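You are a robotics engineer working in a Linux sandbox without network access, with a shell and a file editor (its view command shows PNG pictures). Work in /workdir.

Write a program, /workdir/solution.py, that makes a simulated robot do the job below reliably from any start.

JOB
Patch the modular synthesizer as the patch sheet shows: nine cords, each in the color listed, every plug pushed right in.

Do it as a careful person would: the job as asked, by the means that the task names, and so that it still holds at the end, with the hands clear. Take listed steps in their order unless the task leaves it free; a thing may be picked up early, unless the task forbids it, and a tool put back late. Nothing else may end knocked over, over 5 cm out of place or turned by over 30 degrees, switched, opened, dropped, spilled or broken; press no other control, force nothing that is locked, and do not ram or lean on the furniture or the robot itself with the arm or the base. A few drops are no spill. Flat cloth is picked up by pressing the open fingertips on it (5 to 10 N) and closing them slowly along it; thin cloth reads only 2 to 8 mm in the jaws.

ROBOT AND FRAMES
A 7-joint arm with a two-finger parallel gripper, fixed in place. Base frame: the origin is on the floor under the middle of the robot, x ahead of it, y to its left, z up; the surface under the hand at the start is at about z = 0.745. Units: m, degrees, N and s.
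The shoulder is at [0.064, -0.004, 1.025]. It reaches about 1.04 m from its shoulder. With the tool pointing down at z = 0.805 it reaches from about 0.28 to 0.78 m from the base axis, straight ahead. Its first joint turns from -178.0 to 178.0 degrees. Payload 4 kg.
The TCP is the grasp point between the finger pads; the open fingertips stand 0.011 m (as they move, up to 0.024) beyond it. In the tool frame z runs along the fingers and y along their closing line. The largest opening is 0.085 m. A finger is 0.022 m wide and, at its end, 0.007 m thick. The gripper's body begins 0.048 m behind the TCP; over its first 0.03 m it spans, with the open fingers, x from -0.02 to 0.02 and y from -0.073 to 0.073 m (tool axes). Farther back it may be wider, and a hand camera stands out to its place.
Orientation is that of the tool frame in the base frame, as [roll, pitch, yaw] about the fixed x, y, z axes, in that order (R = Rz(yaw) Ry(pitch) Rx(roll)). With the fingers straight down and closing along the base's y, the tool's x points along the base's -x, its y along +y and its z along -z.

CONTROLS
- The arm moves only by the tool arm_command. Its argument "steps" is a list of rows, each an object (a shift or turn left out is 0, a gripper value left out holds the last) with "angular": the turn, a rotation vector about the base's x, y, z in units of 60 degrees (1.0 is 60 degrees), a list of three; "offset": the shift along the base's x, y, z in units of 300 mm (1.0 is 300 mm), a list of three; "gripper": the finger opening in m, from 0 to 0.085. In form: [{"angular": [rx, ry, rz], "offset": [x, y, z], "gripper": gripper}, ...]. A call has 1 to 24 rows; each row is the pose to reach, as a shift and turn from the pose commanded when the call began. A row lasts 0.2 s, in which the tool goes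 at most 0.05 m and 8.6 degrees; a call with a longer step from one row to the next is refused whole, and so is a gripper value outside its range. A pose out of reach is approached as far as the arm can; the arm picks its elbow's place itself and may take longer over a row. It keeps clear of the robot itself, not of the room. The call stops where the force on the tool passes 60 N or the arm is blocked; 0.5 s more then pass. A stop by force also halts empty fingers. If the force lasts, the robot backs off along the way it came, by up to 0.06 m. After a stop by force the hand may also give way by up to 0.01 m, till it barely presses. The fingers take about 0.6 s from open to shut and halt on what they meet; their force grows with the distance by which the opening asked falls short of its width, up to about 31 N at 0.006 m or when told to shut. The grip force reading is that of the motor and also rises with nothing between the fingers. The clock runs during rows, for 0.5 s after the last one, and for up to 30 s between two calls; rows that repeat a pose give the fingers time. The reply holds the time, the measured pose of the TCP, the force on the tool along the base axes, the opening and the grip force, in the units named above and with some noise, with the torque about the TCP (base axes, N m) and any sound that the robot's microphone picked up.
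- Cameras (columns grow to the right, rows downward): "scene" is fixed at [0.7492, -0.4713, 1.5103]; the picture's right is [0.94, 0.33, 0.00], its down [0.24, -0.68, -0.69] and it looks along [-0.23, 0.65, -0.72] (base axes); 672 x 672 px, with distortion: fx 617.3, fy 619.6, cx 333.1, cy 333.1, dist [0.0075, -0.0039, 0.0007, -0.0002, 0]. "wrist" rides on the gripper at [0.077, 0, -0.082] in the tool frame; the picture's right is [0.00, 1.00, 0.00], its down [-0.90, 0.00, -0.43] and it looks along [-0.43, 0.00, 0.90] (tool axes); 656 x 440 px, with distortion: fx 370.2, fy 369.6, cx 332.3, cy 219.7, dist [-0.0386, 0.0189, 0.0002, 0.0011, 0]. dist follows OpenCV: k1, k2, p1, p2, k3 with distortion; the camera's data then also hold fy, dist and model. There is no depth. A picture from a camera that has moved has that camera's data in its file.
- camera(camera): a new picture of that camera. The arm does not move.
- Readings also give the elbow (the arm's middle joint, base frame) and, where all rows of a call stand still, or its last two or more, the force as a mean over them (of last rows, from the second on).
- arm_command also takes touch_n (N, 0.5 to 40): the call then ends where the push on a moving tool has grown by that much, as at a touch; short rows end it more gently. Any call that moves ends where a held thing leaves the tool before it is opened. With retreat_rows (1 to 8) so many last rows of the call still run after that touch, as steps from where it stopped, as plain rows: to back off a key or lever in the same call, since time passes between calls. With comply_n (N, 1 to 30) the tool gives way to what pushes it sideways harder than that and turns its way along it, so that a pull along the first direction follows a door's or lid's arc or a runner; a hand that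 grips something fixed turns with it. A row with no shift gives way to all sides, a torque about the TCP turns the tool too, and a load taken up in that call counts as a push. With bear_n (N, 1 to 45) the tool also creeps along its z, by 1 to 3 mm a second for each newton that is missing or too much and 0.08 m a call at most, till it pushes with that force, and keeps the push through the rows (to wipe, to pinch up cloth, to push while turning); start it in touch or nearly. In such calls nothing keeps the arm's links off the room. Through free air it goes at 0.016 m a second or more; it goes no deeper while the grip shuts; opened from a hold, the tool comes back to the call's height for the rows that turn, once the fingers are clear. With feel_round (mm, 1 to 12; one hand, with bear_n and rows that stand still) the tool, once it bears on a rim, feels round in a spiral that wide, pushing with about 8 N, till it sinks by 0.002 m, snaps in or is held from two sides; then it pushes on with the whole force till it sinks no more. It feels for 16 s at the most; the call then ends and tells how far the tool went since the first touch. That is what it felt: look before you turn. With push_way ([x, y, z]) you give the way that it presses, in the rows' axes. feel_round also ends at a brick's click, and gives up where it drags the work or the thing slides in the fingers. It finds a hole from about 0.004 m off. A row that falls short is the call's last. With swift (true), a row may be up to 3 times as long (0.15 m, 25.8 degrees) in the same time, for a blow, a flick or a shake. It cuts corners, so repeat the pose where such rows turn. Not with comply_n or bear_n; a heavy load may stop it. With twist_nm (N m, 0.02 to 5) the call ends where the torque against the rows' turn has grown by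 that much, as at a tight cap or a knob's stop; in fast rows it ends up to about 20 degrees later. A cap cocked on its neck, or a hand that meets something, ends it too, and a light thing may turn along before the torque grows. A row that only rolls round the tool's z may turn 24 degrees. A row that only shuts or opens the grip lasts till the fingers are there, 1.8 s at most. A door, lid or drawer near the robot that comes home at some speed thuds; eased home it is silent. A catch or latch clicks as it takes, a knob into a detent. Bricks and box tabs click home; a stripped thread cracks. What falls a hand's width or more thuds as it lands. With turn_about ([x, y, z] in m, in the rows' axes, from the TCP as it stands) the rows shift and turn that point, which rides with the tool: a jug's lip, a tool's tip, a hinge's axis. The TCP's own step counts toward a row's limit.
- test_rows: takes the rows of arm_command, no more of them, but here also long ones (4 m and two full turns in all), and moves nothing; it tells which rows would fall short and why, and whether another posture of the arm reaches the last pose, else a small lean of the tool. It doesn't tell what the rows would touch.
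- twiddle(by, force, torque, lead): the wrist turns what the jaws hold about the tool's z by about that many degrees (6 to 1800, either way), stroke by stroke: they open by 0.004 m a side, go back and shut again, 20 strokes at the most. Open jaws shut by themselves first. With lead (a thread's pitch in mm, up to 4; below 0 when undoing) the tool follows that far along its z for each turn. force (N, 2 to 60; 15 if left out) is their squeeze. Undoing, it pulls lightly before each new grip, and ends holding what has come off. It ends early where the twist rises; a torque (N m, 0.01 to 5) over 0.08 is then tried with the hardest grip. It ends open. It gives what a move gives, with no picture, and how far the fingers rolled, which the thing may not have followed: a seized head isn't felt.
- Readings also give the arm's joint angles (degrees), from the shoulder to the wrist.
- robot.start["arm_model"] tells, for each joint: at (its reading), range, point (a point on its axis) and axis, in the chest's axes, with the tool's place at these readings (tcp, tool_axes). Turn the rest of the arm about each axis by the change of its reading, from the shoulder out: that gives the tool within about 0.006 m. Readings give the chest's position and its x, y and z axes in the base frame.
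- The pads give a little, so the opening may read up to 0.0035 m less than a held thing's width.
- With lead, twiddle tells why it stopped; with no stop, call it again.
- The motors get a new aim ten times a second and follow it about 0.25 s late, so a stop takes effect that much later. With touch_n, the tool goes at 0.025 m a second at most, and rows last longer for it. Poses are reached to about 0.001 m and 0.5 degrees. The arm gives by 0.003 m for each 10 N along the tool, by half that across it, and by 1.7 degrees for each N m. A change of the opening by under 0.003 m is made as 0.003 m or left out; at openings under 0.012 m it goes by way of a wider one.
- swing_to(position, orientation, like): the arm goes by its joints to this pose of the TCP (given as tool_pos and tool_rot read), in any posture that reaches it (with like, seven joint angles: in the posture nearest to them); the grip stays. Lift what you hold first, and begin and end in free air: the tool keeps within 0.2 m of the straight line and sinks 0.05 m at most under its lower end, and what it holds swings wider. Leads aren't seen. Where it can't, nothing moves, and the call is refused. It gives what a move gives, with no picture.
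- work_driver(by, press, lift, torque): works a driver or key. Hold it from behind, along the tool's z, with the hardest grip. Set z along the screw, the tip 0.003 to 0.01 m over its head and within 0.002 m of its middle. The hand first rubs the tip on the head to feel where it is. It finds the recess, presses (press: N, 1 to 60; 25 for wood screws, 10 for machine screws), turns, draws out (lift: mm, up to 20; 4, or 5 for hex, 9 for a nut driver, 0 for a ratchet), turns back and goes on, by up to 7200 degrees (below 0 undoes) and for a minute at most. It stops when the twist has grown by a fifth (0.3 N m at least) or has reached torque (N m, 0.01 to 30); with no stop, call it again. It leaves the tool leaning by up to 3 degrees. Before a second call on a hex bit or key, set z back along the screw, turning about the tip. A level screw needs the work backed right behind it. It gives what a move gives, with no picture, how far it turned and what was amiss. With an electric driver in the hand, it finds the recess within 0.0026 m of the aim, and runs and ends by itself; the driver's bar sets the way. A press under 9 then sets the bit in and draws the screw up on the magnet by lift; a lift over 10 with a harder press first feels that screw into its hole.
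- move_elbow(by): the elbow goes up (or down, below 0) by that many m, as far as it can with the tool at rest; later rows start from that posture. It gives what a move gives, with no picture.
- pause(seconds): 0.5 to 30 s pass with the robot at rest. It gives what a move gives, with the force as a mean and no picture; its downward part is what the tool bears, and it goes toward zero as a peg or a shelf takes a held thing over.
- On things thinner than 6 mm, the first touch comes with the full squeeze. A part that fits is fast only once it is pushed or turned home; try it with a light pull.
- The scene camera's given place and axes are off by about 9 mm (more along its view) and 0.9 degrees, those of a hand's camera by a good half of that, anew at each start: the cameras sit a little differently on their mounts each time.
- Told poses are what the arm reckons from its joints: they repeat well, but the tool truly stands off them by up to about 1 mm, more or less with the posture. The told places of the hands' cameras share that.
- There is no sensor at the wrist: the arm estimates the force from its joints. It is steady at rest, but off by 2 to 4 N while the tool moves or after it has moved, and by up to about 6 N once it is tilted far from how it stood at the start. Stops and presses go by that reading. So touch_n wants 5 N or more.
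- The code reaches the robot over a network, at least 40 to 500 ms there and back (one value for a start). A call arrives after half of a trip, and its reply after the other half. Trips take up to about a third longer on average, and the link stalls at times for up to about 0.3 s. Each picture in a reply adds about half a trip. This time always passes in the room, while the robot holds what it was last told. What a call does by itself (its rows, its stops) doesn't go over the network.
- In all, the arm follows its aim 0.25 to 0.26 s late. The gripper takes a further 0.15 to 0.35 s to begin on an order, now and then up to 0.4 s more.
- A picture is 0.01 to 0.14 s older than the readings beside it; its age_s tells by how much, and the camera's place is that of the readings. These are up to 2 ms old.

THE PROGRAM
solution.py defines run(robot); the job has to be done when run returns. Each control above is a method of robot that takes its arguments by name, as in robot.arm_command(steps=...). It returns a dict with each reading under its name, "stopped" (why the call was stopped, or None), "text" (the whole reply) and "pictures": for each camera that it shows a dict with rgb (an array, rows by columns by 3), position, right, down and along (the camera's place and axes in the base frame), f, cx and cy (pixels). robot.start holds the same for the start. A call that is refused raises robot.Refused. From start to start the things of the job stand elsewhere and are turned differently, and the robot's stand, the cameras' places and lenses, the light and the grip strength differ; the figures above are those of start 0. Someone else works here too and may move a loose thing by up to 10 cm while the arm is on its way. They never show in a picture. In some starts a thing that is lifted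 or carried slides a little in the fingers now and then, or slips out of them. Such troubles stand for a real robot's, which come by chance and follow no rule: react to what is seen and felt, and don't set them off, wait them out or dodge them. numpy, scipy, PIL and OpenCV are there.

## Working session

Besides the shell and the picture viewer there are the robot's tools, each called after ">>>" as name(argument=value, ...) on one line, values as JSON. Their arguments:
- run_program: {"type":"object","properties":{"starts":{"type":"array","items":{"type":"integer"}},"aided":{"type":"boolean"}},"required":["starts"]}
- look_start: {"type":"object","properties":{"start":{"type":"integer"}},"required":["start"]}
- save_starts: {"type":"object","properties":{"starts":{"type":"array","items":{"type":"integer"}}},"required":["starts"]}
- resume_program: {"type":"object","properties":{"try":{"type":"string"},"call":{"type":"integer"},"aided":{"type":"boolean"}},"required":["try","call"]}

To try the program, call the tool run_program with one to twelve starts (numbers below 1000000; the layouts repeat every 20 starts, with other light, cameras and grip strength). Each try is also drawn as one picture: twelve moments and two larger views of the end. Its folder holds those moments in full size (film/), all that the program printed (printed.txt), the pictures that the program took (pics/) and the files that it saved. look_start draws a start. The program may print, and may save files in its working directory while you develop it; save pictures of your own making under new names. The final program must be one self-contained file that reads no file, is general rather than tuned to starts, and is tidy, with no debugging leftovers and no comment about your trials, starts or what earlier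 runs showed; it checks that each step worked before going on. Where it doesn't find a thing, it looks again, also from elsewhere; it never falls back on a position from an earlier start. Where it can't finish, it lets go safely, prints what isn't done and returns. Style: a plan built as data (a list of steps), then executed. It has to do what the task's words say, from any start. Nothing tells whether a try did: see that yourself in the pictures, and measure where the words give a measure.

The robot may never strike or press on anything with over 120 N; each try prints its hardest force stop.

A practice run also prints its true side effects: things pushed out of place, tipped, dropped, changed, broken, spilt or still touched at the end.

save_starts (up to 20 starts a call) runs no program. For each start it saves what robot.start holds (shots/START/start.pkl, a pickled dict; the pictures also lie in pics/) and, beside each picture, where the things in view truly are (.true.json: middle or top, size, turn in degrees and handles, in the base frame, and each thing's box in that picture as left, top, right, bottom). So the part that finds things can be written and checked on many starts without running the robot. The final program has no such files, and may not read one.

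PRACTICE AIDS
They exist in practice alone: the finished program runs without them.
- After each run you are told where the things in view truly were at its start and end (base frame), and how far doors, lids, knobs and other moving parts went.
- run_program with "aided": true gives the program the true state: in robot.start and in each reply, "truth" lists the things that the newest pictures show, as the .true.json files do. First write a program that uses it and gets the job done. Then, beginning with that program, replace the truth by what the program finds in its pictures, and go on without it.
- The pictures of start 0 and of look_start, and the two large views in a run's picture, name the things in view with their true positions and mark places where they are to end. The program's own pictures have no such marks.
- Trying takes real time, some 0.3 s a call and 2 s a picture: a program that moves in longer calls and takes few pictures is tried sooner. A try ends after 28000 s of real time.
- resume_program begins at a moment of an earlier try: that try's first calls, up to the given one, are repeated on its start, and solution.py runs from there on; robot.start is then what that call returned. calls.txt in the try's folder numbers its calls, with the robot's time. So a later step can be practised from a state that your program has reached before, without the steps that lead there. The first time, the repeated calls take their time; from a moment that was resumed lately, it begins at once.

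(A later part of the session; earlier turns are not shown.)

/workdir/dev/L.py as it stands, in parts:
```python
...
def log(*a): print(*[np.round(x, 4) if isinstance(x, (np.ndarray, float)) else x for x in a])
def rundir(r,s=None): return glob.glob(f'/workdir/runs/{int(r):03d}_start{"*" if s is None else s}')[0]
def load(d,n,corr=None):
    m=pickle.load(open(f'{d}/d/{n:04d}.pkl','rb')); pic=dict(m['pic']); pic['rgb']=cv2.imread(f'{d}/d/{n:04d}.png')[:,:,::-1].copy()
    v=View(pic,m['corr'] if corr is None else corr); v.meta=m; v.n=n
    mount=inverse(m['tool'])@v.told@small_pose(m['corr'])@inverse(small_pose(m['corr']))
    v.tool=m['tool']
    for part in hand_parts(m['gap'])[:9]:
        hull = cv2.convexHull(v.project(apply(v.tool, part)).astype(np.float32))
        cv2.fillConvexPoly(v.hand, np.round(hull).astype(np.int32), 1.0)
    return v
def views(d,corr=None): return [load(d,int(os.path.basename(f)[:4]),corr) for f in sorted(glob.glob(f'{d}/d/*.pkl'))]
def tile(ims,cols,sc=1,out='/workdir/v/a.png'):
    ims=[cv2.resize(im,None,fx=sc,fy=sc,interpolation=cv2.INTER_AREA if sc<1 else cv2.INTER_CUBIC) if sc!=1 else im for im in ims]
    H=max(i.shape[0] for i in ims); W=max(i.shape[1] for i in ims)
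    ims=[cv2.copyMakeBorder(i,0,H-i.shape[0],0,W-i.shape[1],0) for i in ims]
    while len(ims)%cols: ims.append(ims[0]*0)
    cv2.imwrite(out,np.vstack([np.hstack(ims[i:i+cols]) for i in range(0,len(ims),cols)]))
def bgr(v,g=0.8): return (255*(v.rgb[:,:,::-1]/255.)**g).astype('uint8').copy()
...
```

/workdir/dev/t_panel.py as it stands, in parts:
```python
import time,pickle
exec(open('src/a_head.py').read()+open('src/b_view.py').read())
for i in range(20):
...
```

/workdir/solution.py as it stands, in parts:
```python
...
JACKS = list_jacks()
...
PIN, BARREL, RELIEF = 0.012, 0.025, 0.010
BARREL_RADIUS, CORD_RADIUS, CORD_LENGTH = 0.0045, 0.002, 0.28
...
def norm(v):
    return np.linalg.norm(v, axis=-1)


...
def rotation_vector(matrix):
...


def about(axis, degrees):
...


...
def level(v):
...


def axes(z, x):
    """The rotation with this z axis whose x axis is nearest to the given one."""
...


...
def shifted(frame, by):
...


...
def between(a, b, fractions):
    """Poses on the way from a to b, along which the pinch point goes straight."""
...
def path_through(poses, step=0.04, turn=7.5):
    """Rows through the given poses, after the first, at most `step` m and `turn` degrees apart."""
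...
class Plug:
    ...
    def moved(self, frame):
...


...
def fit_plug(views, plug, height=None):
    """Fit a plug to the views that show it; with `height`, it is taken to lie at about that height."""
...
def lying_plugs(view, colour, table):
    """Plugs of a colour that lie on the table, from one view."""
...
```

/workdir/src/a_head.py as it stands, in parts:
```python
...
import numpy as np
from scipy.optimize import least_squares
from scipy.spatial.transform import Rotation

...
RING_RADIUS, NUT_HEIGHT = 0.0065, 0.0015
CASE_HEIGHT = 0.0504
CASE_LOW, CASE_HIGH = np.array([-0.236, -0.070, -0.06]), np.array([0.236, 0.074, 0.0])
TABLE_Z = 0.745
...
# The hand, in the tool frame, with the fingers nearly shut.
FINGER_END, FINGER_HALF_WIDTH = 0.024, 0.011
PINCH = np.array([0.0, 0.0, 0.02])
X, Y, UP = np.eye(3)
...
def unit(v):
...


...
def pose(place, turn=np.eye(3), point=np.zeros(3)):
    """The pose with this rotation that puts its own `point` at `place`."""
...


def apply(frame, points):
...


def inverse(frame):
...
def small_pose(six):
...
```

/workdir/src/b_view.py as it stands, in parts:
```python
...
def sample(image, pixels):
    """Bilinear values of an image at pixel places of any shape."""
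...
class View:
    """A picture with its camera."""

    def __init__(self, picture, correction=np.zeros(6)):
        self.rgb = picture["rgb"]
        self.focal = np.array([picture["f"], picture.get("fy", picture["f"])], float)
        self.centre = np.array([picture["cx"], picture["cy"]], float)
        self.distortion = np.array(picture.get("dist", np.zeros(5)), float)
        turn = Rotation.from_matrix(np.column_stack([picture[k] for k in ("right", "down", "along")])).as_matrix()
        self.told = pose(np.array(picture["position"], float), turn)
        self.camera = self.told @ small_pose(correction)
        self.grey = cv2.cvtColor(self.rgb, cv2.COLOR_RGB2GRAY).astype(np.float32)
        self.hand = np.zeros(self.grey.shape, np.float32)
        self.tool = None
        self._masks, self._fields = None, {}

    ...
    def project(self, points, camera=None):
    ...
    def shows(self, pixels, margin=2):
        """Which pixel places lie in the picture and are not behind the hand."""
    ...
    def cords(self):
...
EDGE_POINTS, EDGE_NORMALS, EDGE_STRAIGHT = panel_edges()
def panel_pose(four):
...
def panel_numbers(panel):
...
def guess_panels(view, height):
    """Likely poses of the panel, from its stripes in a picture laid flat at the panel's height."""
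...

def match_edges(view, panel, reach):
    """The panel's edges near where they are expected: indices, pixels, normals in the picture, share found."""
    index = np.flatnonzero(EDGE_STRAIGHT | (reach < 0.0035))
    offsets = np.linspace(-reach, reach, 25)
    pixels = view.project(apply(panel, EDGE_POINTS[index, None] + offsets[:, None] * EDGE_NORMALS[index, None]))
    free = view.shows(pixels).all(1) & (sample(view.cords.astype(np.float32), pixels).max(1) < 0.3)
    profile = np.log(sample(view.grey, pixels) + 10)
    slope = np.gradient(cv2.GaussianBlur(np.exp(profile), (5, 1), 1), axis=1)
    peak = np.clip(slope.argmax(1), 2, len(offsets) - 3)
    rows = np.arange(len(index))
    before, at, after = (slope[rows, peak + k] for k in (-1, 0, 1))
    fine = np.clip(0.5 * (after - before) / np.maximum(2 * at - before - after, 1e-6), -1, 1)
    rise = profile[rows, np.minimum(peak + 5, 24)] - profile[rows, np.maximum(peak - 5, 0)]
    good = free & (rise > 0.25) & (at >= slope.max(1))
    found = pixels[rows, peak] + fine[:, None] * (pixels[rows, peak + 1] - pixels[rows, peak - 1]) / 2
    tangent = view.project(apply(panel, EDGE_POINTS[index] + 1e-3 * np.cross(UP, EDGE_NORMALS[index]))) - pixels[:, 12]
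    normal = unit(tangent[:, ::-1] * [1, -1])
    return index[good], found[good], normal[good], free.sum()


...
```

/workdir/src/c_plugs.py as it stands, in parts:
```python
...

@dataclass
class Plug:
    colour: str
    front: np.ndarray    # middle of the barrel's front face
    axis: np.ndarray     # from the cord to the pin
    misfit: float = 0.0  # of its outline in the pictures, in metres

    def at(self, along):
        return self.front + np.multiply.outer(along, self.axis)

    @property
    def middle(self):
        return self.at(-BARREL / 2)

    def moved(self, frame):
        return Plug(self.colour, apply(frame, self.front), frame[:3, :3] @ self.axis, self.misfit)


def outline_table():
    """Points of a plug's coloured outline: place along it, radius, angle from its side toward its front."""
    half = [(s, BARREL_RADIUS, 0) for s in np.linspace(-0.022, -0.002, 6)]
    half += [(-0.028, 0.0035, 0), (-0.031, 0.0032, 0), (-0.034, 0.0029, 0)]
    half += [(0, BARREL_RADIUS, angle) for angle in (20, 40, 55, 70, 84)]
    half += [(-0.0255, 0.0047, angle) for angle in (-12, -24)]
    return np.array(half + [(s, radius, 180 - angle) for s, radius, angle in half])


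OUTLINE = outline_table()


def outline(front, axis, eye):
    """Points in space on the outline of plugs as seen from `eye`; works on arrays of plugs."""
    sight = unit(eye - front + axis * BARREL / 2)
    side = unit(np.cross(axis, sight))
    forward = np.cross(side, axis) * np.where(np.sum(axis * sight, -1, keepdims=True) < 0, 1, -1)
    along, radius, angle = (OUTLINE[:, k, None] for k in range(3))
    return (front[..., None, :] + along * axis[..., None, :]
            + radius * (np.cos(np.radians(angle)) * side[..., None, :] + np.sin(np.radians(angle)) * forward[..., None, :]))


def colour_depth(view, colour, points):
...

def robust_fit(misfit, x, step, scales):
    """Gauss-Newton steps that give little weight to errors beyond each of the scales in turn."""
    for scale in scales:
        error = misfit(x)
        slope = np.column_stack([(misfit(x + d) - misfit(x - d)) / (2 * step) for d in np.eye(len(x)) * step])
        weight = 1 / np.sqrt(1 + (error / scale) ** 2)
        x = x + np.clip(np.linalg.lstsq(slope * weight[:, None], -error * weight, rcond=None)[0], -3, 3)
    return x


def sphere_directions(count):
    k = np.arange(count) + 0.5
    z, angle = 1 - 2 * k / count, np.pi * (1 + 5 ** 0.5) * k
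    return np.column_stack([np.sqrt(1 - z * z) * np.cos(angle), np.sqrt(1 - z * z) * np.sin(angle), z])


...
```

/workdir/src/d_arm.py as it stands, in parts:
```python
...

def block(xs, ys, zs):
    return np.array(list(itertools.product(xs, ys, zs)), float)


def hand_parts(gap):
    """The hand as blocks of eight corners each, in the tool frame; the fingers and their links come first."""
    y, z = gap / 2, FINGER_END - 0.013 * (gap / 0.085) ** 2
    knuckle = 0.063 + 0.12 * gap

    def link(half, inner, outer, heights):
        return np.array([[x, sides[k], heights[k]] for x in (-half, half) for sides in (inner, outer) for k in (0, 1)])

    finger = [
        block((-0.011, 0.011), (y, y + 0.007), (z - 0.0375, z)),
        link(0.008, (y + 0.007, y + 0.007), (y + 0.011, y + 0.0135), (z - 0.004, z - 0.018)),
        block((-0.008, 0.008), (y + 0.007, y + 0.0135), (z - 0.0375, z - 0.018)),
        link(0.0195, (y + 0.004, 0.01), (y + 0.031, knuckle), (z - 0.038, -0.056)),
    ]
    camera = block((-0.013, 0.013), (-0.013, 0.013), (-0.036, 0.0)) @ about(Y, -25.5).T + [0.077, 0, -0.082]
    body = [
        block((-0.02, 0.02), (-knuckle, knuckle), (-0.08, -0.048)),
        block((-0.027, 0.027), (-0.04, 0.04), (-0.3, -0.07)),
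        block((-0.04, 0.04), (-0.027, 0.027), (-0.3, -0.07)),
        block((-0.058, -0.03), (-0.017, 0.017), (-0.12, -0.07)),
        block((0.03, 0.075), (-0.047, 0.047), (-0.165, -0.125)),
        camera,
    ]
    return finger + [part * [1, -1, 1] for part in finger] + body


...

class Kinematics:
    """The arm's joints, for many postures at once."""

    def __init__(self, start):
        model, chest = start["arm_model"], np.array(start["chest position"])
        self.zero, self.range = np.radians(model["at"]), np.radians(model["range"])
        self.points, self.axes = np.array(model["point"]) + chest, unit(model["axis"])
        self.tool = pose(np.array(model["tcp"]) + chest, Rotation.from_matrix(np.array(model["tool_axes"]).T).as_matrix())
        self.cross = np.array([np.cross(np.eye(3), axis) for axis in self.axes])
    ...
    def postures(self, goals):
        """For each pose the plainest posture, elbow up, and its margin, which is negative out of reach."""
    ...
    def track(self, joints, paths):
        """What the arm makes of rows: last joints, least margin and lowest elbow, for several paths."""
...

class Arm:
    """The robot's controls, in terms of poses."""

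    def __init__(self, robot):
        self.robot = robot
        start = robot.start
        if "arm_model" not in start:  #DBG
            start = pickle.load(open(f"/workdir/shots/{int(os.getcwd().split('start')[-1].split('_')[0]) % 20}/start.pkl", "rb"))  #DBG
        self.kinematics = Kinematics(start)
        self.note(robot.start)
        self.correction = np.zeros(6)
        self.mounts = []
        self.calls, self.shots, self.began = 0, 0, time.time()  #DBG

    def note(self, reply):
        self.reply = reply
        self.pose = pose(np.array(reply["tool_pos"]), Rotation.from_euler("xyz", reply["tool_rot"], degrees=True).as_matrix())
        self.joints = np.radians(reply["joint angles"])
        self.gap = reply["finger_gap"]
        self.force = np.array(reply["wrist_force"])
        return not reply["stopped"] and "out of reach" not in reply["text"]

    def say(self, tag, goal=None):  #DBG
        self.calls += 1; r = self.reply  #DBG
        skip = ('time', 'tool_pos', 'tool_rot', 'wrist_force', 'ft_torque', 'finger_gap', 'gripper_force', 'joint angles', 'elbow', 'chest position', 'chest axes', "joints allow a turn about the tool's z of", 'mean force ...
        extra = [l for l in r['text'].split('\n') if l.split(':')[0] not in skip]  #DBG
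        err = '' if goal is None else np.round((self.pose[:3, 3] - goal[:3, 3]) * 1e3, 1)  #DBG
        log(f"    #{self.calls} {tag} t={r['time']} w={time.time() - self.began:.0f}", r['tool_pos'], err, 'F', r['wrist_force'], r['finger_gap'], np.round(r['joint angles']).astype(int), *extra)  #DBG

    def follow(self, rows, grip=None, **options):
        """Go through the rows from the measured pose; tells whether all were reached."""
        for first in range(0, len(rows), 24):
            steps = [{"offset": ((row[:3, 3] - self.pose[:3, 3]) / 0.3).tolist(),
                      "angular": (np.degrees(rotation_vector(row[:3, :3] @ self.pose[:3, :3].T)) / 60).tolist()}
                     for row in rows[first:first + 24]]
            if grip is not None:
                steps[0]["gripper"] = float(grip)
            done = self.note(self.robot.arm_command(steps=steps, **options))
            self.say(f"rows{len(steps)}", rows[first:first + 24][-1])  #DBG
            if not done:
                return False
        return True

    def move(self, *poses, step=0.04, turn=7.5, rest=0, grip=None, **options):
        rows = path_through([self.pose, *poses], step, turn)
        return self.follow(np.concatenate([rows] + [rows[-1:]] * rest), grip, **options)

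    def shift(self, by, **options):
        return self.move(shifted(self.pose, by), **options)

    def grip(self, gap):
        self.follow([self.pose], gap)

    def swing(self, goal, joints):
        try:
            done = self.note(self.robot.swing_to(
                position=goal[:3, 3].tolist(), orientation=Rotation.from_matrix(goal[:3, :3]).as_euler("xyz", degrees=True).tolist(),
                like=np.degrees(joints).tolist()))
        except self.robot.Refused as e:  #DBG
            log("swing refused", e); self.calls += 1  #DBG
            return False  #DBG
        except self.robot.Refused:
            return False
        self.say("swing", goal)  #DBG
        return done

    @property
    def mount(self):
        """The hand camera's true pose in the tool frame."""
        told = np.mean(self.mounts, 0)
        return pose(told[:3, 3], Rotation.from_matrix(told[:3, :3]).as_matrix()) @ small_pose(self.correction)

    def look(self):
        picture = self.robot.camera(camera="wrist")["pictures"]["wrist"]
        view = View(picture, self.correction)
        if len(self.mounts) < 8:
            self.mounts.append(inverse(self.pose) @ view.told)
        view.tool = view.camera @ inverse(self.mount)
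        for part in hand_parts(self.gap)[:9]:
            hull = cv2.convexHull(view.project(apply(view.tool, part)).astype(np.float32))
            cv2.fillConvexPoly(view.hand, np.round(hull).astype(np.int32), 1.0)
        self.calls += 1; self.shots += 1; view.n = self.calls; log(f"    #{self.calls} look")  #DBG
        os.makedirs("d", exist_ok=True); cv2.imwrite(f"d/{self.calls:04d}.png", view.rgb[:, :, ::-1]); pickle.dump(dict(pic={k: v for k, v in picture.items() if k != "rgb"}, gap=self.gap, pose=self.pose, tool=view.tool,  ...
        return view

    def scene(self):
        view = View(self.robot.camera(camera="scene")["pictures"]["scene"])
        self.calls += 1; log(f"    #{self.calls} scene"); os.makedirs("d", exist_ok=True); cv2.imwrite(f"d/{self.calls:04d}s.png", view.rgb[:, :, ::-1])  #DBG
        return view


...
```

```bash
cd /workdir && python3 - <<'EOF'
import re
s=open('src/b_view.py').read()
a=s.index('    def __init__(self, picture'); b=s.index('    @property\n    def place')
s=s[:a]+'''    def __init__(self, picture, gap=None):
        self.rgb = picture["rgb"]
        self.focal = np.array([picture["f"], picture.get("fy", picture["f"])], float)
        self.centre = np.array([picture["cx"], picture["cy"]], float)
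        self.distortion = np.array(picture.get("dist", np.zeros(5)), float)
        turn = Rotation.from_matrix(np.column_stack([picture[k] for k in ("right", "down", "along")])).as_matrix()
        self.told = self.camera = pose(np.array(picture["position"], float), turn)
        self.grey = cv2.cvtColor(self.rgb, cv2.COLOR_RGB2GRAY).astype(np.float32)
        self.gap, self.tool = gap, None
        self.hand = np.zeros(self.grey.shape, np.float32)
        self._masks, self._fields = None, {}

    def mount_on_hand(self, told_mount, correction):
        """Place a hand camera's view by the camera's true seat, and mark what the fingers hide."""
        self.camera = self.told @ small_pose(correction)
        self.tool = self.told @ inverse(told_mount)
        self.hand = np.zeros(self.grey.shape, np.float32)
        for part in hand_parts(self.gap)[:9]:
            hull = cv2.convexHull(self.project(apply(self.tool, part)).astype(np.float32))
            cv2.fillConvexPoly(self.hand, np.round(hull).astype(np.int32), 1.0)
        return self

'''+s[b:]
a=s.index('def match_edges')
s=s[:a]+'''@dataclass
class Edges:
    """Points in space that were matched to edges in a picture."""
    points: np.ndarray
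    pixels: np.ndarray
    normals: np.ndarray
    sought: int

    def misfit(self, view, frame, camera):
        return np.sum((view.project(apply(frame, self.points), camera) - self.pixels) * self.normals, 1)


def match_edges(view, frame, points, tangents, normals, reach, on_hand=False):
    """Find edges that go from dark to light along their normals, within `reach` of where they are expected."""
    offsets = np.linspace(-reach, reach, 25)
    pixels = view.project(apply(frame, points[:, None] + offsets[:, None] * normals[:, None]))
    free = (on_hand | view.shows(pixels).all(1)) & (sample(view.cords.astype(np.float32), pixels).max(1) < 0.3)
    profile = sample(view.grey, pixels) + 10
    slope = np.gradient(cv2.GaussianBlur(profile, (5, 1), 1), axis=1)
    peak = np.clip(slope.argmax(1), 2, len(offsets) - 3)
    rows = np.arange(len(points))
    before, at, after = (slope[rows, peak + k] for k in (-1, 0, 1))
    fine = np.clip(0.5 * (after - before) / np.maximum(2 * at - before - after, 1e-6), -1, 1)
    rise = profile[rows, np.minimum(peak + 5, 24)] / profile[rows, np.maximum(peak - 5, 0)]
    good = free & (rise > 1.25) & (at >= slope.max(1))
    found = pixels[rows, peak] + fine[:, None] * (pixels[rows, peak + 1] - pixels[rows, peak - 1]) / 2
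    across = unit((view.project(apply(frame, points + 1e-3 * tangents)) - pixels[:, 12])[:, ::-1] * [1, -1])
    return Edges(points[good], found[good], across[good], free.sum())


def match_panel(view, panel, reach):
    use = EDGE_STRAIGHT | (reach < 0.0035)
    return match_edges(view, panel, EDGE_POINTS[use], np.cross(UP, EDGE_NORMALS[use]), EDGE_NORMALS[use], reach)


def fit_panel(views, panel, reaches):
    """Fit the panel's pose to views; also gives the share of its visible edges that agree."""
    first = numbers = panel_numbers(panel)

    def misfit(x):
        return np.concatenate([edges.misfit(view, panel_pose(x), view.camera) for view, edges in zip(views, matches)])

    for reach in reaches:
        matches = [match_panel(view, panel_pose(numbers), reach) for view in views]
        if sum(len(edges.points) for edges in matches) < 30:
            return panel, 0.0
        numbers = robust_fit(lambda x: np.append(misfit(x), np.tile((x - first) * [2, 2, 40, 0.5], 8)),
                             numbers, 1e-5, max(0.4, reach * 300) * np.array([4, 2, 1, 1]))
    return panel_pose(numbers), np.sum(np.abs(misfit(numbers)) < 0.9) / sum(edges.sought for edges in matches)


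# ---------------------------------------------------------------- the hand camera's seat

def finger_edges(gap):
    """Points on the outline of the fingertips as the hand camera sees it, their tangents and outward normals."""
    near, far, inner, end = 0.0087, -0.0108, gap / 2 + 0.0001, finger_end(gap)
    edges = []
    for side in (1, -1):
        edges += [([near, side * (inner + k), end], Y, unit(X + UP)) for k in np.linspace(0.0015, 0.0055, 6)]
        edges += [([near, side * (inner + 0.0071), end - k], UP, side * Y) for k in np.linspace(0.001, 0.004, 3)]
        edges += [([k, side * inner, end], X, -side * Y) for k in np.linspace(-0.009, 0.007, 6)]
        edges += [([far, side * inner, end - k], UP, -side * Y) for k in np.linspace(0.002, 0.012, 4)]
    return [np.array(column, float) for column in zip(*edges)]


def search_seat(views, told_mount, correction):
    """The shift of the hand camera with which the fingers best cover their place in the pictures."""
    shifts = block(np.linspace(-0.016, 0.016, 27), np.linspace(-0.016, 0.016, 27), np.linspace(-0.034, 0.034, 29))
    seat = told_mount @ small_pose(np.append(np.zeros(3), correction[3:]))
    scores = 0.0
    for view in views:
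        points, _, normals = finger_edges(view.gap)
        light = np.log(cv2.GaussianBlur(view.grey, (0, 0), 1.5) + 10)
        places = points - (shifts @ told_mount[:3, :3].T)[:, None]
        outside, inside = (sample(light, view.project(places + k * normals, seat)) for k in (0.001, -0.001))
        scores = scores + np.clip(outside - inside, -0.3, 0.5).sum(1)
    return shifts[scores.argmax()]


def calibrate(views, panel, told_mount):
    """The panel's pose and the hand camera's correction, from the panel's print and the fingers' outline."""
    first = numbers = np.append(panel_numbers(panel), np.zeros(6))

    def misfit(x):
        correction = small_pose(x[4:])
        parts = [0.5 * edges.misfit(view, panel_pose(x), view.told @ correction) for view, edges in zip(views, printed)]
        parts += [edges.misfit(view, np.eye(4), told_mount @ correction) for view, edges in zip(views, fingers)]
        return np.concatenate(parts + [np.tile((x - first) * ([1, 1, 5, 0.2] + [5] * 3 + [4] * 3), 8)])

    for panel_reach, finger_reach in ((0.012, 0), (0.006, 0), (0.003, 0), (0.003, 0.002), (0.0015, 0.001)):
        for view in views:
            view.mount_on_hand(told_mount, numbers[4:])
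        printed, fingers = [match_panel(view, panel_pose(numbers), panel_reach) for view in views], []
        if finger_reach > 0.001:
            numbers = np.concatenate([numbers[:4], search_seat(views[:3], told_mount, numbers[4:]), numbers[7:]])
        if finger_reach:
            fingers = [match_edges(view.mount_on_hand(told_mount, numbers[4:]), view.tool, *finger_edges(view.gap), finger_reach, True)
                       for view in views]
        numbers = robust_fit(misfit, numbers, 1e-5, max(0.4, panel_reach * 150) * np.array([16, 4, 2, 1, 1]))
    for view in views:
        view.mount_on_hand(told_mount, numbers[4:])
    agreeing = [np.mean(np.abs(edges.misfit(view, view.tool, view.camera)) < 1) * len(edges.points) / max(edges.sought, 1)
                for view, edges in zip(views, fingers) if len(edges.points)]
    return panel_pose(numbers), numbers[4:], np.median(agreeing or [0])


'''
open('src/b_view.py','w').write(s)

s=open('src/c_plugs.py').read()
a=s.index('def robust_fit'); b=s.index('def sphere_directions'); rf=s[a:b]; open('src/c_plugs.py','w').write(s[:a]+s[b:])
d=open('src/d_arm.py').read()
a=d.index('def block'); b=d.index('class Kinematics'); hand=d[a:b]; d=d[:a]+d[b:]
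hand=hand.replace('y, z = gap / 2, FINGER_END - 0.013 * (gap / 0.085) ** 2','y, z = gap / 2, finger_end(gap)')
hand=hand.replace('def hand_parts','''def finger_end(gap):
    """How far the fingertips stand beyond the TCP; they swing on links."""
    return np.sqrt(0.0575 ** 2 - (gap / 2 - 0.0055) ** 2) - 0.0331


def hand_parts''')
a=hand.index('def finger_end')
h=open('src/a_head.py').read().rstrip('\n')+'\n\n\n'+hand[:a]+rf+'# ---------------------------------------------------------------- the shape of the hand\n\n'+hand[a:]
h=h.replace('from scipy.optimize import least_squares\n','').replace('CASE_HEIGHT = 0.0504','CASE_HEIGHT = 0.0508').replace('FINGER_END, FINGER_HALF_WIDTH = 0.024,','FINGER_END, FINGER_HALF_WIDTH = 0.0244,')
open('src/a_head.py','w').write(h)
a=d.index('    @property\n    def mount'); b=d.index('        self.calls += 1; self.shots')
d=d[:a]+'''    @property
    def told_mount(self):
        """The hand camera's pose in the tool frame, as the robot tells it."""
        mean = np.mean(self.mounts, 0)
        return pose(mean[:3, 3], Rotation.from_matrix(mean[:3, :3]).as_matrix())

    def look(self):
        picture = self.robot.camera(camera="wrist")["pictures"]["wrist"]
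        view = View(picture, self.gap)
        if not self.correction.any():
            self.mounts.append(inverse(self.pose) @ view.told)
        view.mount_on_hand(self.told_mount, self.correction)
'''+d[b:]
d=d.replace('tool=view.tool, corr=self.correction)','mount=self.told_mount, corr=self.correction)')
open('src/d_arm.py','w').write(d)
L=open('dev/L.py').read()
a=L.index("    v=View(pic"); b=L.index('def views')
L=L[:a]+'''    v=View(pic,m['gap']); v.meta=m; v.n=n
    v.tm=m['mount'] if 'mount' in m else inverse(m['tool'])@v.told
    return v.mount_on_hand(v.tm,m['corr'] if corr is None else corr)
'''+L[b:]
open('dev/L.py','w').write(L)
EOF
cd dev && cat > t6.py <<'EOF'
from L import *
for s in (0,1,3,6,8,9,10,13,14,16,17,18):
    d=rundir(7,s); P2,c2=pickle.load(open(d+'/cal2.pkl','rb')); V=views(d); M=V[-1].tm; V=[V[0],V[1],V[4]]
    st=pickle.load(open(f'/workdir/shots/{s}/start.pkl','rb')); v0=View(st['pictures']['wrist'],st['finger_gap'])
    t=time.time()
    P=guess_panels(V[0],TABLE_Z+CASE_HEIGHT)[0]; P,sh=fit_panel(V[:1],P,(0.012,0.006,0.003))
    P,c,q=calibrate([v0]+V,P,M)
    print(s,((panel_numbers(P)-panel_numbers(P2))*1e3).round(1),'%.4f'%P[2,3],((c-c2)[:3]*1e3).round(1),np.degrees((c-c2)[3:]).round(2),round(q,2),'%.1f'%(time.time()-t))
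EOF
python3 t6.py
```

```text
0 [-0.3  0.1 -0.  -0. ] 0.7959 [0.3 0.2 0.2] [ 0.01 -0.07 -0.02] 0.89 1.2
1 [ 0.4 -0.6 -0.2 -0.1] 0.7952 [ 0.  -0.5  0.2] [-0.08  0.09  0.02] 0.97 1.1
3 [0.  0.4 0.3 0.4] 0.7964 [0.5 0.5 0.1] [ 0.05 -0.11 -0.04] 0.99 1.2
6 [ 0.2 -0.3 -0.6  0.1] 0.7954 [-0.1  0.1  0.5] [-0.01  0.07  0.02] 0.95 1.0
8 [-0.2 -0.4 -0.2  0.2] 0.7957 [ 0.1 -0.   0.2] [-0.06  0.01  0.  ] 0.97 1.0
9 [-0.4 -4.4 -3.4 -1.1] 0.7922 [-1.  -2.3  1.5] [-0.98  0.56  0.19] 0.98 0.9
10 [ 0.2 -0.3 -0.9 -0.1] 0.7953 [-0.1  0.   0.5] [-0.04  0.06  0.01] 0.87 1.1
13 [-0.1 -0.4 -0.1 -0.1] 0.7959 [0.1 0.1 0.3] [-0.01  0.05  0.02] 0.86 1.2
14 [ 0.1  0.1 -0.5 -0.1] 0.7951 [0.  0.1 0.5] [0.04 0.01 0.  ] 0.93 1.2
16 [0.7 1.2 0.5 0.2] 0.7962 [0.2 0.6 0.5] [ 0.38 -0.07 -0.02] 1.0 1.2
17 [-0.3 -2.3 -2.1 -0.2] 0.7939 [-0.3 -1.5  0.7] [-0.6   0.23  0.07] 0.99 1.2
18 [ 0.3 -0.4 -0.3  0.1] 0.7955 [0.2 0.1 0.3] [ 0.01  0.05 -0.  ] 0.94 1.0
```

```bash
cd /workdir && wc -l src/*.py && cd dev && cat > t7.py <<'EOF'
from L import *
ims=[]
for s in (0,3,6,8,13,14):
    d=rundir(7,s); P,c=pickle.load(open(d+'/cal2.pkl','rb')); V=views(d,c)
    xs=np.arange(-0.8,0.7,0.00227); ys=np.arange(0.25,-0.45,-0.00227)
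    G=apply(P,np.stack([*np.meshgrid(xs,ys),np.full((len(ys),len(xs)),TABLE_Z-P[2,3])],-1))
    im=np.zeros(G.shape,np.uint8)
    st=pickle.load(open(f'/workdir/shots/{s}/start.pkl','rb'))
    for v in [View(st['pictures']['scene']),V[1],V[4],V[0]]:
        px=v.project(G); ok=v.shows(px); b=bgr(v)
        for k in range(3): im[...,k][ok]=sample(b[...,k].astype('float32'),px)[ok]
    for u in np.arange(-0.7,0.7,0.1): cv2.circle(im,(int((u+0.8)/0.00227),int(0.25/0.00227)),2,(0,255,0),-1)
    sh=apply(inverse(P),np.array([0.064,0,0])); cv2.putText(im,f'{s} sh {sh[0]:.2f} {sh[1]:.2f}',(5,20),0,.6,(0,255,0),2)
    ims.append(im)
tile(ims,2)
EOF
python3 t7.py
```

```text
  230 src/a_head.py
  275 src/b_view.py
  164 src/c_plugs.py
  172 src/d_arm.py
  841 total
```

View /workdir/v/a.png

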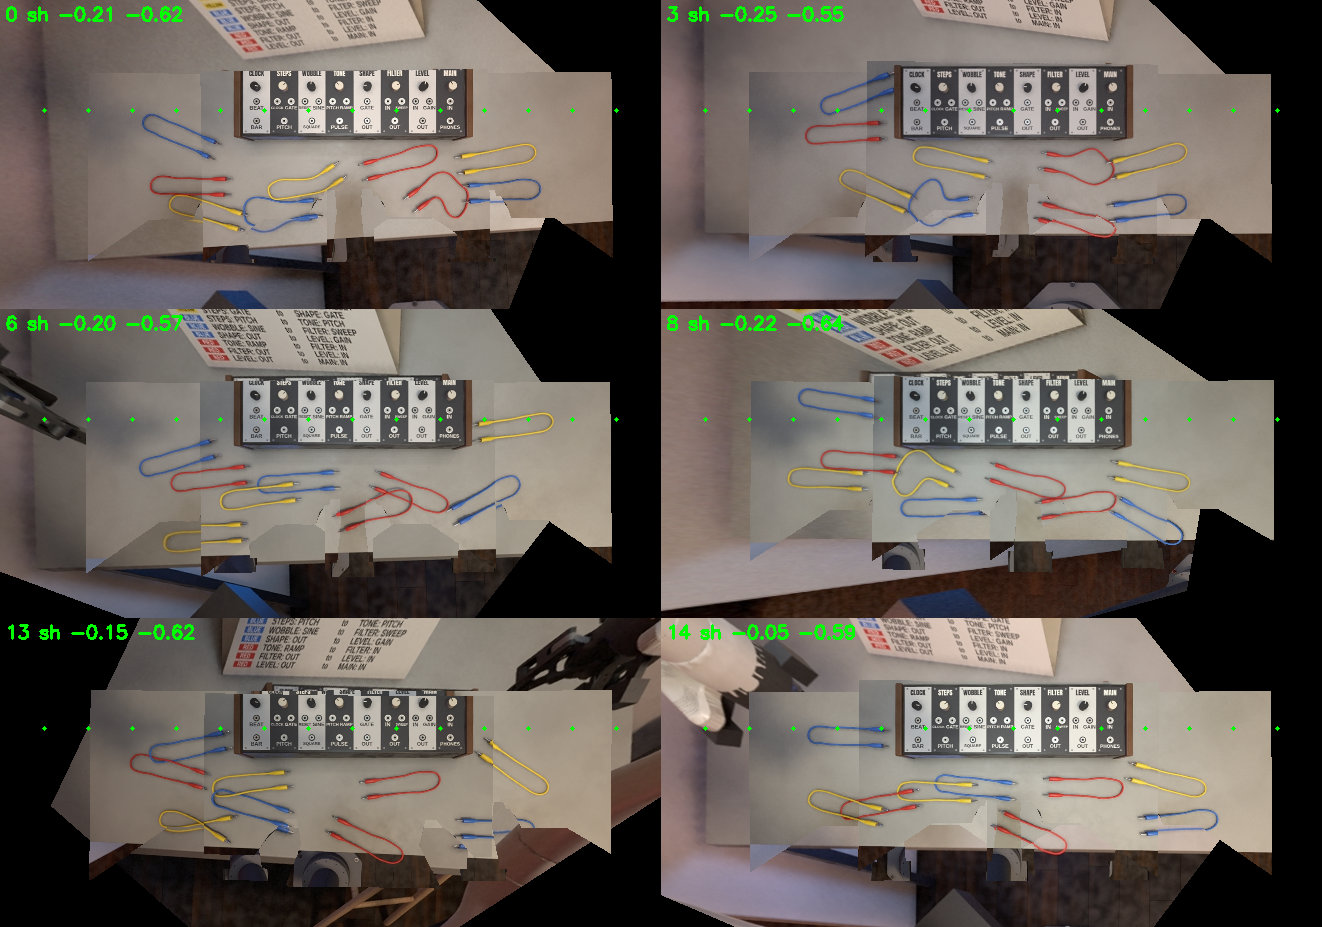

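```bash
cd /workdir && python3 - <<'EOF'
d=open('src/d_arm.py').read()
a=d.index('class Arm:'); 
d=d[:a]+'''class Arm:
    """The robot's controls, in terms of poses."""

    def __init__(self, robot):
        self.robot = robot
        start = robot.start
        if "arm_model" not in start:  #DBG
            start = pickle.load(open(f"/workdir/shots/{int(os.getcwd().split('start')[-1].split('_')[0]) % 20}/start.pkl", "rb"))  #DBG
        self.kinematics = Kinematics(start)
        self.note(robot.start)
        self.aim = self.pose
        self.mounts, self.correction = [], np.zeros(6)
        self.calls, self.began = 0, time.time()  #DBG

    def note(self, reply):
        """Take in a reply's readings; tells whether the move was done in full."""
        self.reply = reply  #DBG
        self.pose = pose(np.array(reply["tool_pos"]), Rotation.from_euler("xyz", reply["tool_rot"], degrees=True).as_matrix())
        self.joints = np.radians(reply["joint angles"])
        self.gap = reply["finger_gap"]
        self.force = np.array(reply["wrist_force"])
        return not reply["stopped"] and "out of reach" not in reply["text"]

    def say(self, tag, goal=None):  #DBG
        self.calls += 1; r = self.reply  #DBG
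        skip = ('time', 'tool_pos', 'tool_rot', 'wrist_force', 'ft_torque', 'finger_gap', 'gripper_force', 'joint angles', 'elbow', 'chest position', 'chest axes', "joints allow a turn about the tool's z of", 'mean force')  #DBG
        extra = [l for l in r['text'].split('\\n') if l.split(':')[0] not in skip]  #DBG
        err = '' if goal is None else np.round((self.pose[:3, 3] - goal[:3, 3]) * 1e3, 1)  #DBG
        log(f"    #{self.calls} {tag} t={r['time']} w={time.time() - self.began:.0f}", r['tool_pos'], err, 'F', r['wrist_force'], r['finger_gap'], np.round(r['joint angles']).astype(int), *extra)  #DBG

    def follow(self, rows, grip=None, **options):
        """Go through the rows; tells whether all were reached."""
        for first in range(0, len(rows), 24):
            part = rows[first:first + 24]
            steps = [{"offset": ((row[:3, 3] - self.aim[:3, 3]) / 0.3).tolist(),
                      "angular": (np.degrees(rotation_vector(row[:3, :3] @ self.aim[:3, :3].T)) / 60).tolist()} for row in part]
            if grip is not None:
                steps[0]["gripper"] = float(grip)
            done = self.note(self.robot.arm_command(steps=steps, **options))
            self.say(f"rows{len(steps)}", part[-1])  #DBG
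            self.aim = part[-1] if done else self.pose
            if not done:
                return False
        return True

    def move(self, *poses, step=0.04, turn=7.5, rest=0, grip=None, **options):
        rows = path_through([self.aim, *poses], step, turn)
        return self.follow(np.concatenate([rows] + [rows[-1:]] * rest), grip, **options)

    def shift(self, by, **options):
        return self.move(shifted(self.aim, by), **options)

    def grip(self, gap):
        self.follow([self.aim], gap)

    def swing(self, goal, joints):
        try:
            done = self.note(self.robot.swing_to(
                position=goal[:3, 3].tolist(), orientation=Rotation.from_matrix(goal[:3, :3]).as_euler("xyz", degrees=True).tolist(),
                like=np.degrees(joints).tolist()))
        except self.robot.Refused as e:  #DBG
            log("swing refused", e); self.calls += 1  #DBG
            return False  #DBG
        except self.robot.Refused:
            return False
        self.say("swing", goal)  #DBG
        self.aim = self.pose
        return done

    @property
    def told_mount(self):
        """The hand camera's pose in the tool frame, as the robot tells it."""
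        mean = np.mean(self.mounts, 0)
        return pose(mean[:3, 3], Rotation.from_matrix(mean[:3, :3]).as_matrix())

    def view_of(self, picture):
        view = View(picture, self.gap)
        if not self.correction.any():
            self.mounts.append(inverse(self.pose) @ view.told)
        return view.mount_on_hand(self.told_mount, self.correction)

    def look(self, pressing=False):
        """A view from the hand. It tells the tool's pose best, so later moves count from it unless the hand presses."""
        picture = self.robot.camera(camera="wrist")["pictures"]["wrist"]
        view = self.view_of(picture)
        self.calls += 1; view.n = self.calls; log(f"    #{self.calls} look", np.round((view.tool[:3, 3] - self.aim[:3, 3]) * 1e3, 1), np.degrees(rotation_vector(view.tool[:3, :3] @ self.aim[:3, :3].T)).round(1))  #DBG
        os.makedirs("d", exist_ok=True); cv2.imwrite(f"d/{self.calls:04d}.png", view.rgb[:, :, ::-1]); pickle.dump(dict(pic={k: v for k, v in picture.items() if k != "rgb"}, gap=self.gap, pose=self.pose, mount=self.told_mount, corr=self.correction), open(f"d/{self.calls:04d}.pkl", "wb"))  #DBG
        self.pose = view.tool
        if not pressing:
            self.aim = view.tool
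        return view

    def scene(self):
        view = View(self.robot.camera(camera="scene")["pictures"]["scene"])
        self.calls += 1; log(f"    #{self.calls} scene"); os.makedirs("d", exist_ok=True); cv2.imwrite(f"d/{self.calls:04d}s.png", view.rgb[:, :, ::-1])  #DBG
        return view


CAMERA_MOUNT = pose(np.array([0.077, 0, -0.081]), axes([-0.43, 0, 0.903], Y))


def viewpoint(target, distance, heading, lean):
    """The tool pose whose camera looks at the target, leaning by `lean` degrees along the heading."""
    sight = about(np.cross(heading, UP), lean) @ -UP
    return pose(target - distance * sight, axes(sight, np.cross(heading, UP))) @ inverse(CAMERA_MOUNT)
'''
open('src/d_arm.py','w').write(d)
EOF
cat > dev/e6.py <<'EOF'
def go(arm,goal,grip=None,**k):
    K=arm.kinematics; q,m=K.postures([goal]); rows=path_through([arm.aim,goal])
    e,mm,el=K.track(arm.joints,[rows]); log('go',np.degrees(q[0]).round(),m,np.degrees(e[0]).round(),mm)
    if mm[0]>3: assert arm.follow(np.concatenate([rows,rows[-1:]]),grip)
    else:
        assert arm.swing(goal,q[0])
        if grip is not None: arm.grip(grip)
def grasp_pose(plug,slant,depth=0.0042,setback=0.003):
    a=plug.axis; up=unit(UP-a*a[2]); s,c=np.sin(np.radians(slant)),np.cos(np.radians(slant))
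    R=axes(a*c-up*s,-a*s-up*c)
    return pose(plug.at(-setback-0.022*s)-up*depth,R,np.array([0.011,0,FINGER_END]))
def upright(held,place,heading):
    R=axes(-UP,heading)@axes(held.axis,UP).T
    return pose(place,R,held.at(PIN))
def pick(arm,plug,table,slant=60):
    go(arm,viewpoint(plug.middle,0.2,-level(plug.axis),-25),0.017); v1=arm.look()
    plug=min(lying_plugs(v1,plug.colour,table),key=lambda p:norm(p.middle-plug.middle)); log('close',plug)
    G=grasp_pose(plug,slant); assert arm.move(shifted(G,UP*0.035),rest=1); v2=arm.look()
    p2=fit_plug([v1,v2],plug); log('stereo',p2); plug=fit_plug([v1,v2],plug,table+BARREL_RADIUS); log('flat',plug)
    G=grasp_pose(plug,slant); assert arm.move(G,step=0.012,rest=1); arm.look(); arm.scene(); arm.grip(0); v=arm.look()
    held=plug.moved(inverse(v.tool)); log('held',held); held.front[1]=0; held.axis=unit(held.axis*[1,0,1]); return held
def insert(arm,P,held,jack,heading,off=np.zeros(3)):
    J=apply(P,JACKS[jack]); assert arm.move(upright(held,J+UP*0.012,heading),step=0.015,rest=1); v=arm.look(); arm.scene()
    P2,sh=fit_panel([v],P,(0.003,0.0015)); J2=apply(P2,JACKS[jack]); log('jack',(J2-J)*1e3,sh)
    assert arm.move(upright(held,J2+UP*0.002+P[:3,:3]@off,heading),step=0.005,rest=1); v=arm.look()
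    P2,sh=fit_panel([v],P2,(0.0015,)); J3=apply(P2,JACKS[jack]); log('jack',(J3-J)*1e3,sh)
    def tip(): log('  tip',((apply(arm.pose,held.at(PIN))-J3)@P[:3,:3]*1e3).round(1),'tilt',(arm.pose[:3,:3]@held.axis@P[:3,:3]).round(3))
    tip()
    for dz in (0.005,0.004,0.004,0.005,0.005,0.004):
        arm.shift(-UP*dz,step=0.002,rest=2); arm.look(True); tip()
    arm.shift(UP*0.013,step=0.004,rest=1); arm.look(True); tip()
    arm.grip(0.016); arm.look(); tip()
    A=shifted(arm.aim,-arm.aim[:3,2]*0.035); arm.move(A,step=0.015); arm.look(); arm.scene()
def run(robot):
    arm=Arm(robot); sc=View(robot.start['pictures']['scene']); V=[arm.view_of(robot.start['pictures']['wrist'])]
    G=guess_panels(sc,TABLE_Z+CASE_HEIGHT); P=max(G,key=lambda g:fit_panel([sc],g,(0.012,0.006,0.003))[1])
    def see(t,d,h,l):
        go(arm,P@viewpoint(np.array(t),d,about(UP,h)@Y,l),0.02); V.append(arm.look())
    see([-0.11,-0.13,0],0.32,0,0)
    P=guess_panels(V[1],TABLE_Z+CASE_HEIGHT)[0]; P,sh=fit_panel(V[1:],P,(0.012,0.006,0.003))
    see([-0.3,-0.14,0],0.31,0,0)
    see([-0.1,-0.02,0],0.2,-20,30)
    see([0.08,-0.03,0],0.22,25,0)
    see([0.3,-0.14,0],0.31,0,0)
    see([0.11,-0.14,0],0.31,0,0)
    P,arm.correction,q=calibrate(V,P,arm.told_mount); log('cal',panel_numbers(P),arm.correction,q)
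    pickle.dump((P,arm.correction),open('cal.pkl','wb')); table=P[2,3]-CASE_HEIGHT
    plugs=[p for c in ('red',) for v in (V[1],V[-1]) for p in lying_plugs(v,c,table)]
    plug=min(plugs,key=lambda p:norm(p.middle-apply(P,np.array([0.05,-0.15,-0.05])))+p.misfit*50); log(plug)
    held=pick(arm,plug,table)
    arm.shift(UP*0.1,step=0.02); arm.look(); arm.scene(); arm.shift(UP*0.1,step=0.02); arm.scene(); arm.shift(UP*0.13,step=0.02); arm.look(); arm.scene()
    jack='TONE: RAMP'; J=apply(P,JACKS[jack]); u,v=P[:3,0],P[:3,1]
    d=about(UP,45)@v; heading=about(UP,-10)@v; L=J-d*0.21; L[2]=table
    R=axes(-UP,heading); hang=held.at(-0.065)
    go(arm,pose(L+UP*0.345,R,hang)); arm.scene(); arm.move(arm.aim,rest=3); arm.scene(); arm.look()
    arm.move(pose(L+UP*0.30+d*0.01,R,hang),step=0.015); arm.scene()
    arm.move(pose(L+UP*0.24+d*0.08,R,hang),step=0.02); arm.scene()
    E=upright(held,J+UP*0.05-heading*0.03,heading); M=between(arm.aim,E,[0.5])[0]
    assert arm.move(M,step=0.02,turn=6); arm.scene(); assert arm.move(E,step=0.02,turn=6); arm.scene(); arm.look()
    insert(arm,P,held,jack,heading)
    arm.move(P@viewpoint(JACKS[jack]+[0.05,-0.12,0],0.28,Y,0),step=0.02); v1=arm.look(); arm.scene()
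    arm.shift(u*0.12); v2=arm.look()
    for p in lying_plugs(v2,'red',table): log('after',apply(inverse(P),p.front)-JACKS[jack],p.axis@P[:3,:3],p.misfit)
EOF
cat src/*.py dev/e6.py > solution.py
```

```text
(no output)
```

>>> run_program(starts=[0,3,14])

```text
start 0: the program ran to its end; ended at 85 s after 73 calls; force stops 0; side effects: none; picture: runs/008_start0/film.png
truly, at the start (base frame, m): yellow synth cord middle [0.27, 0.367, 0.747]; yellow synth plug middle [0.295, 0.274, 0.75], turned 25.0 degrees; yellow synth plug middle [0.326, 0.29, 0.75], turned 112.0 degrees; yellow synth cord middle [0.453, 0.229, 0.748]; yellow synth plug middle [0.529, 0.167, 0.75], turned 75.0 degrees; yellow synth plug middle [0.538, 0.202, 0.75], turned -106.0 degrees; yellow synth cord middle [0.819, -0.081, 0.748]; yellow synth plug middle [0.734, -0.036, 0.75], turned 52.0 degrees; yellow synth plug middle [0.756, -0.008, 0.75], turned -132.0 degrees; blue synth cord middle [0.372, 0.238, 0.748]; blue synth plug middle [0.427, 0.162, 0.75], turned -133.0 degrees; blue synth plug middle [0.451, 0.188, 0.75], turned 45.0 degrees; blue synth cord middle [0.771, -0.142, 0.747]; blue synth plug middle [0.692, -0.088, 0.75], turned 132.0 degrees; blue synth plug middle [0.718, -0.063, 0.75], turned 120.0 degrees; blue synth cord middle [0.361, 0.526, 0.748]
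truly, at the end (base frame, m): yellow synth cord middle [0.27, 0.367, 0.747]; yellow synth plug middle [0.295, 0.274, 0.75], turned 25.0 degrees; yellow synth plug middle [0.326, 0.29, 0.75], turned 112.0 degrees; yellow synth cord middle [0.453, 0.229, 0.748]; yellow synth plug middle [0.529, 0.167, 0.75], turned 75.0 degrees; yellow synth plug middle [0.538, 0.202, 0.75], turned -106.0 degrees; yellow synth cord middle [0.819, -0.081, 0.748]; yellow synth plug middle [0.734, -0.036, 0.75], turned 52.0 degrees; yellow synth plug middle [0.756, -0.008, 0.75], turned -132.0 degrees; blue synth cord middle [0.372, 0.238, 0.748]; blue synth plug middle [0.427, 0.162, 0.75], turned -133.0 degrees; blue synth plug middle [0.451, 0.188, 0.75], turned 45.0 degrees; blue synth cord middle [0.771, -0.142, 0.747]; blue synth plug middle [0.692, -0.088, 0.75], turned 132.0 degrees; blue synth plug middle [0.718, -0.063, 0.75], turned 120.0 degrees; red synth cord middle [0.654, 0.258, 0.807]

start 3: the program crashed; ended at 8 s after 5 calls; force stops 0; side effects: none; picture: runs/008_start3/film.png
truly, at the start (base frame, m): yellow synth cord middle [0.391, -0.208, 0.747]; yellow synth plug middle [0.297, -0.226, 0.75], turned 79.0 degrees; yellow synth plug middle [0.31, -0.26, 0.75], turned 36.0 degrees; yellow synth cord middle [0.312, -0.37, 0.748]; yellow synth plug middle [0.223, -0.405, 0.75], turned -56.0 degrees; yellow synth plug middle [0.242, -0.436, 0.75], turned -57.0 degrees; yellow synth cord middle [-0.032, -0.715, 0.747]; yellow synth plug middle [0.001, -0.625, 0.75], turned -2.0 degrees; yellow synth plug middle [0.032, -0.644, 0.75], turned 72.0 degrees; blue synth cord middle [0.257, -0.28, 0.747]; blue synth plug middle [0.184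, -0.321, 0.75], turned 142.0 degrees; blue synth plug middle [0.213, -0.343, 0.75], turned -38.0 degrees; blue synth cord middle [-0.111, -0.64, 0.748]; blue synth plug middle [-0.068, -0.554, 0.75], turned 134.0 degrees; blue synth plug middle [-0.039, -0.576, 0.75], turned -37.0 degrees; blue synth cord middle [0.558, -0.32, 0.748]
truly, at the end (base frame, m): yellow synth cord middle [0.391, -0.208, 0.747]; yellow synth plug middle [0.297, -0.226, 0.75], turned 79.0 degrees; yellow synth plug middle [0.31, -0.26, 0.75], turned 36.0 degrees; yellow synth cord middle [0.312, -0.37, 0.748]; yellow synth plug middle [0.223, -0.405, 0.75], turned -56.0 degrees; yellow synth plug middle [0.242, -0.436, 0.75], turned -57.0 degrees; yellow synth cord middle [-0.032, -0.715, 0.747]; yellow synth plug middle [0.001, -0.625, 0.75], turned -2.0 degrees; yellow synth plug middle [0.032, -0.644, 0.75], turned 72.0 degrees; blue synth cord middle [0.257, -0.28, 0.747]; blue synth plug middle [0.184, -0.321, 0.75], turned 142.0 degrees; blue synth plug middle [0.213, -0.343, 0.75], turned -38.0 degrees; blue synth cord middle [-0.111, -0.64, 0.748]; blue synth plug middle [-0.068, -0.554, 0.75], turned 134.0 degrees; blue synth plug middle [-0.039, -0.576, 0.75], turned -37.0 degrees; blue synth cord middle [0.558, -0.32, 0.748]
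Traceback (most recent call last):
  File "solution.py", line 891, in run
    see([-0.1,-0.02,0],0.2,-20,30)
    ~~~^^^^^^^^^^^^^^^^^^^^^^^^^^^
  File "solution.py", line 887, in see
    go(arm,P@viewpoint(np.array(t),d,about(UP,h)@Y,l),0.02); V.append(arm.look())
    ~~^^^^^^^^^^^^^^^^^^^^^^^^^^^^^^^^^^^^^^^^^^^^^^^^^^^^^
  File "solution.py", line 855, in go
    assert arm.swing(goal,q[0])
           ~~~~~~~~~^^^^^^^^^^^
AssertionError

start 14: the program ran to its end; ended at 73 s after 73 calls; force stops 0; side effects: none; picture: runs/008_start14/film.png
truly, at the start (base frame, m): yellow synth cord middle [0.102, 0.541, 0.749]; yellow synth plug middle [0.133, 0.452, 0.75], turned -13.0 degrees; yellow synth plug middle [0.166, 0.468, 0.75], turned -36.0 degrees; yellow synth cord middle [0.268, 0.42, 0.749]; yellow synth plug middle [0.321, 0.341, 0.75], turned -136.0 degrees; yellow synth plug middle [0.347, 0.365, 0.75], turned -93.0 degrees; yellow synth cord middle [0.687, 0.039, 0.748]; yellow synth plug middle [0.622, 0.111, 0.75], turned 32.0 degrees; yellow synth plug middle [0.653, 0.129, 0.75], turned -154.0 degrees; blue synth cord middle [0.34, 0.368, 0.748]; blue synth plug middle [0.387, 0.283, 0.75], turned -141.0 degrees; blue synth plug middle [0.415, 0.306, 0.75], turned 40.0 degrees; blue synth cord middle [0.65, -0.043, 0.748]; blue synth plug middle [0.565, 0.002, 0.75], turned 53.0 degrees; blue synth plug middle [0.588, 0.03, 0.75], turned 51.0 degrees; blue synth cord middle [0.212, 0.649, 0.748]
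truly, at the end (base frame, m): yellow synth cord middle [0.102, 0.541, 0.749]; yellow synth cord middle [0.268, 0.42, 0.749]; yellow synth plug middle [0.321, 0.341, 0.75], turned -136.0 degrees; yellow synth plug middle [0.347, 0.365, 0.75], turned -93.0 degrees; yellow synth cord middle [0.687, 0.039, 0.748]; yellow synth plug middle [0.622, 0.111, 0.75], turned 32.0 degrees; yellow synth plug middle [0.653, 0.129, 0.75], turned -154.0 degrees; blue synth cord middle [0.34, 0.368, 0.748]; blue synth plug middle [0.387, 0.283, 0.75], turned -141.0 degrees; blue synth plug middle [0.415, 0.306, 0.75], turned 40.0 degrees; blue synth cord middle [0.65, -0.043, 0.748]; blue synth plug middle [0.565, 0.002, 0.75], turned 53.0 degrees; blue synth plug middle [0.588, 0.03, 0.75], turned 51.0 degrees; blue synth cord middle [0.212, 0.649, 0.748]; blue synth plug middle [0.264, 0.568, 0.75], turned -138.0 degrees; blue synth plug middle [0.29, 0.592, 0.75], turned 43.0 degrees
```

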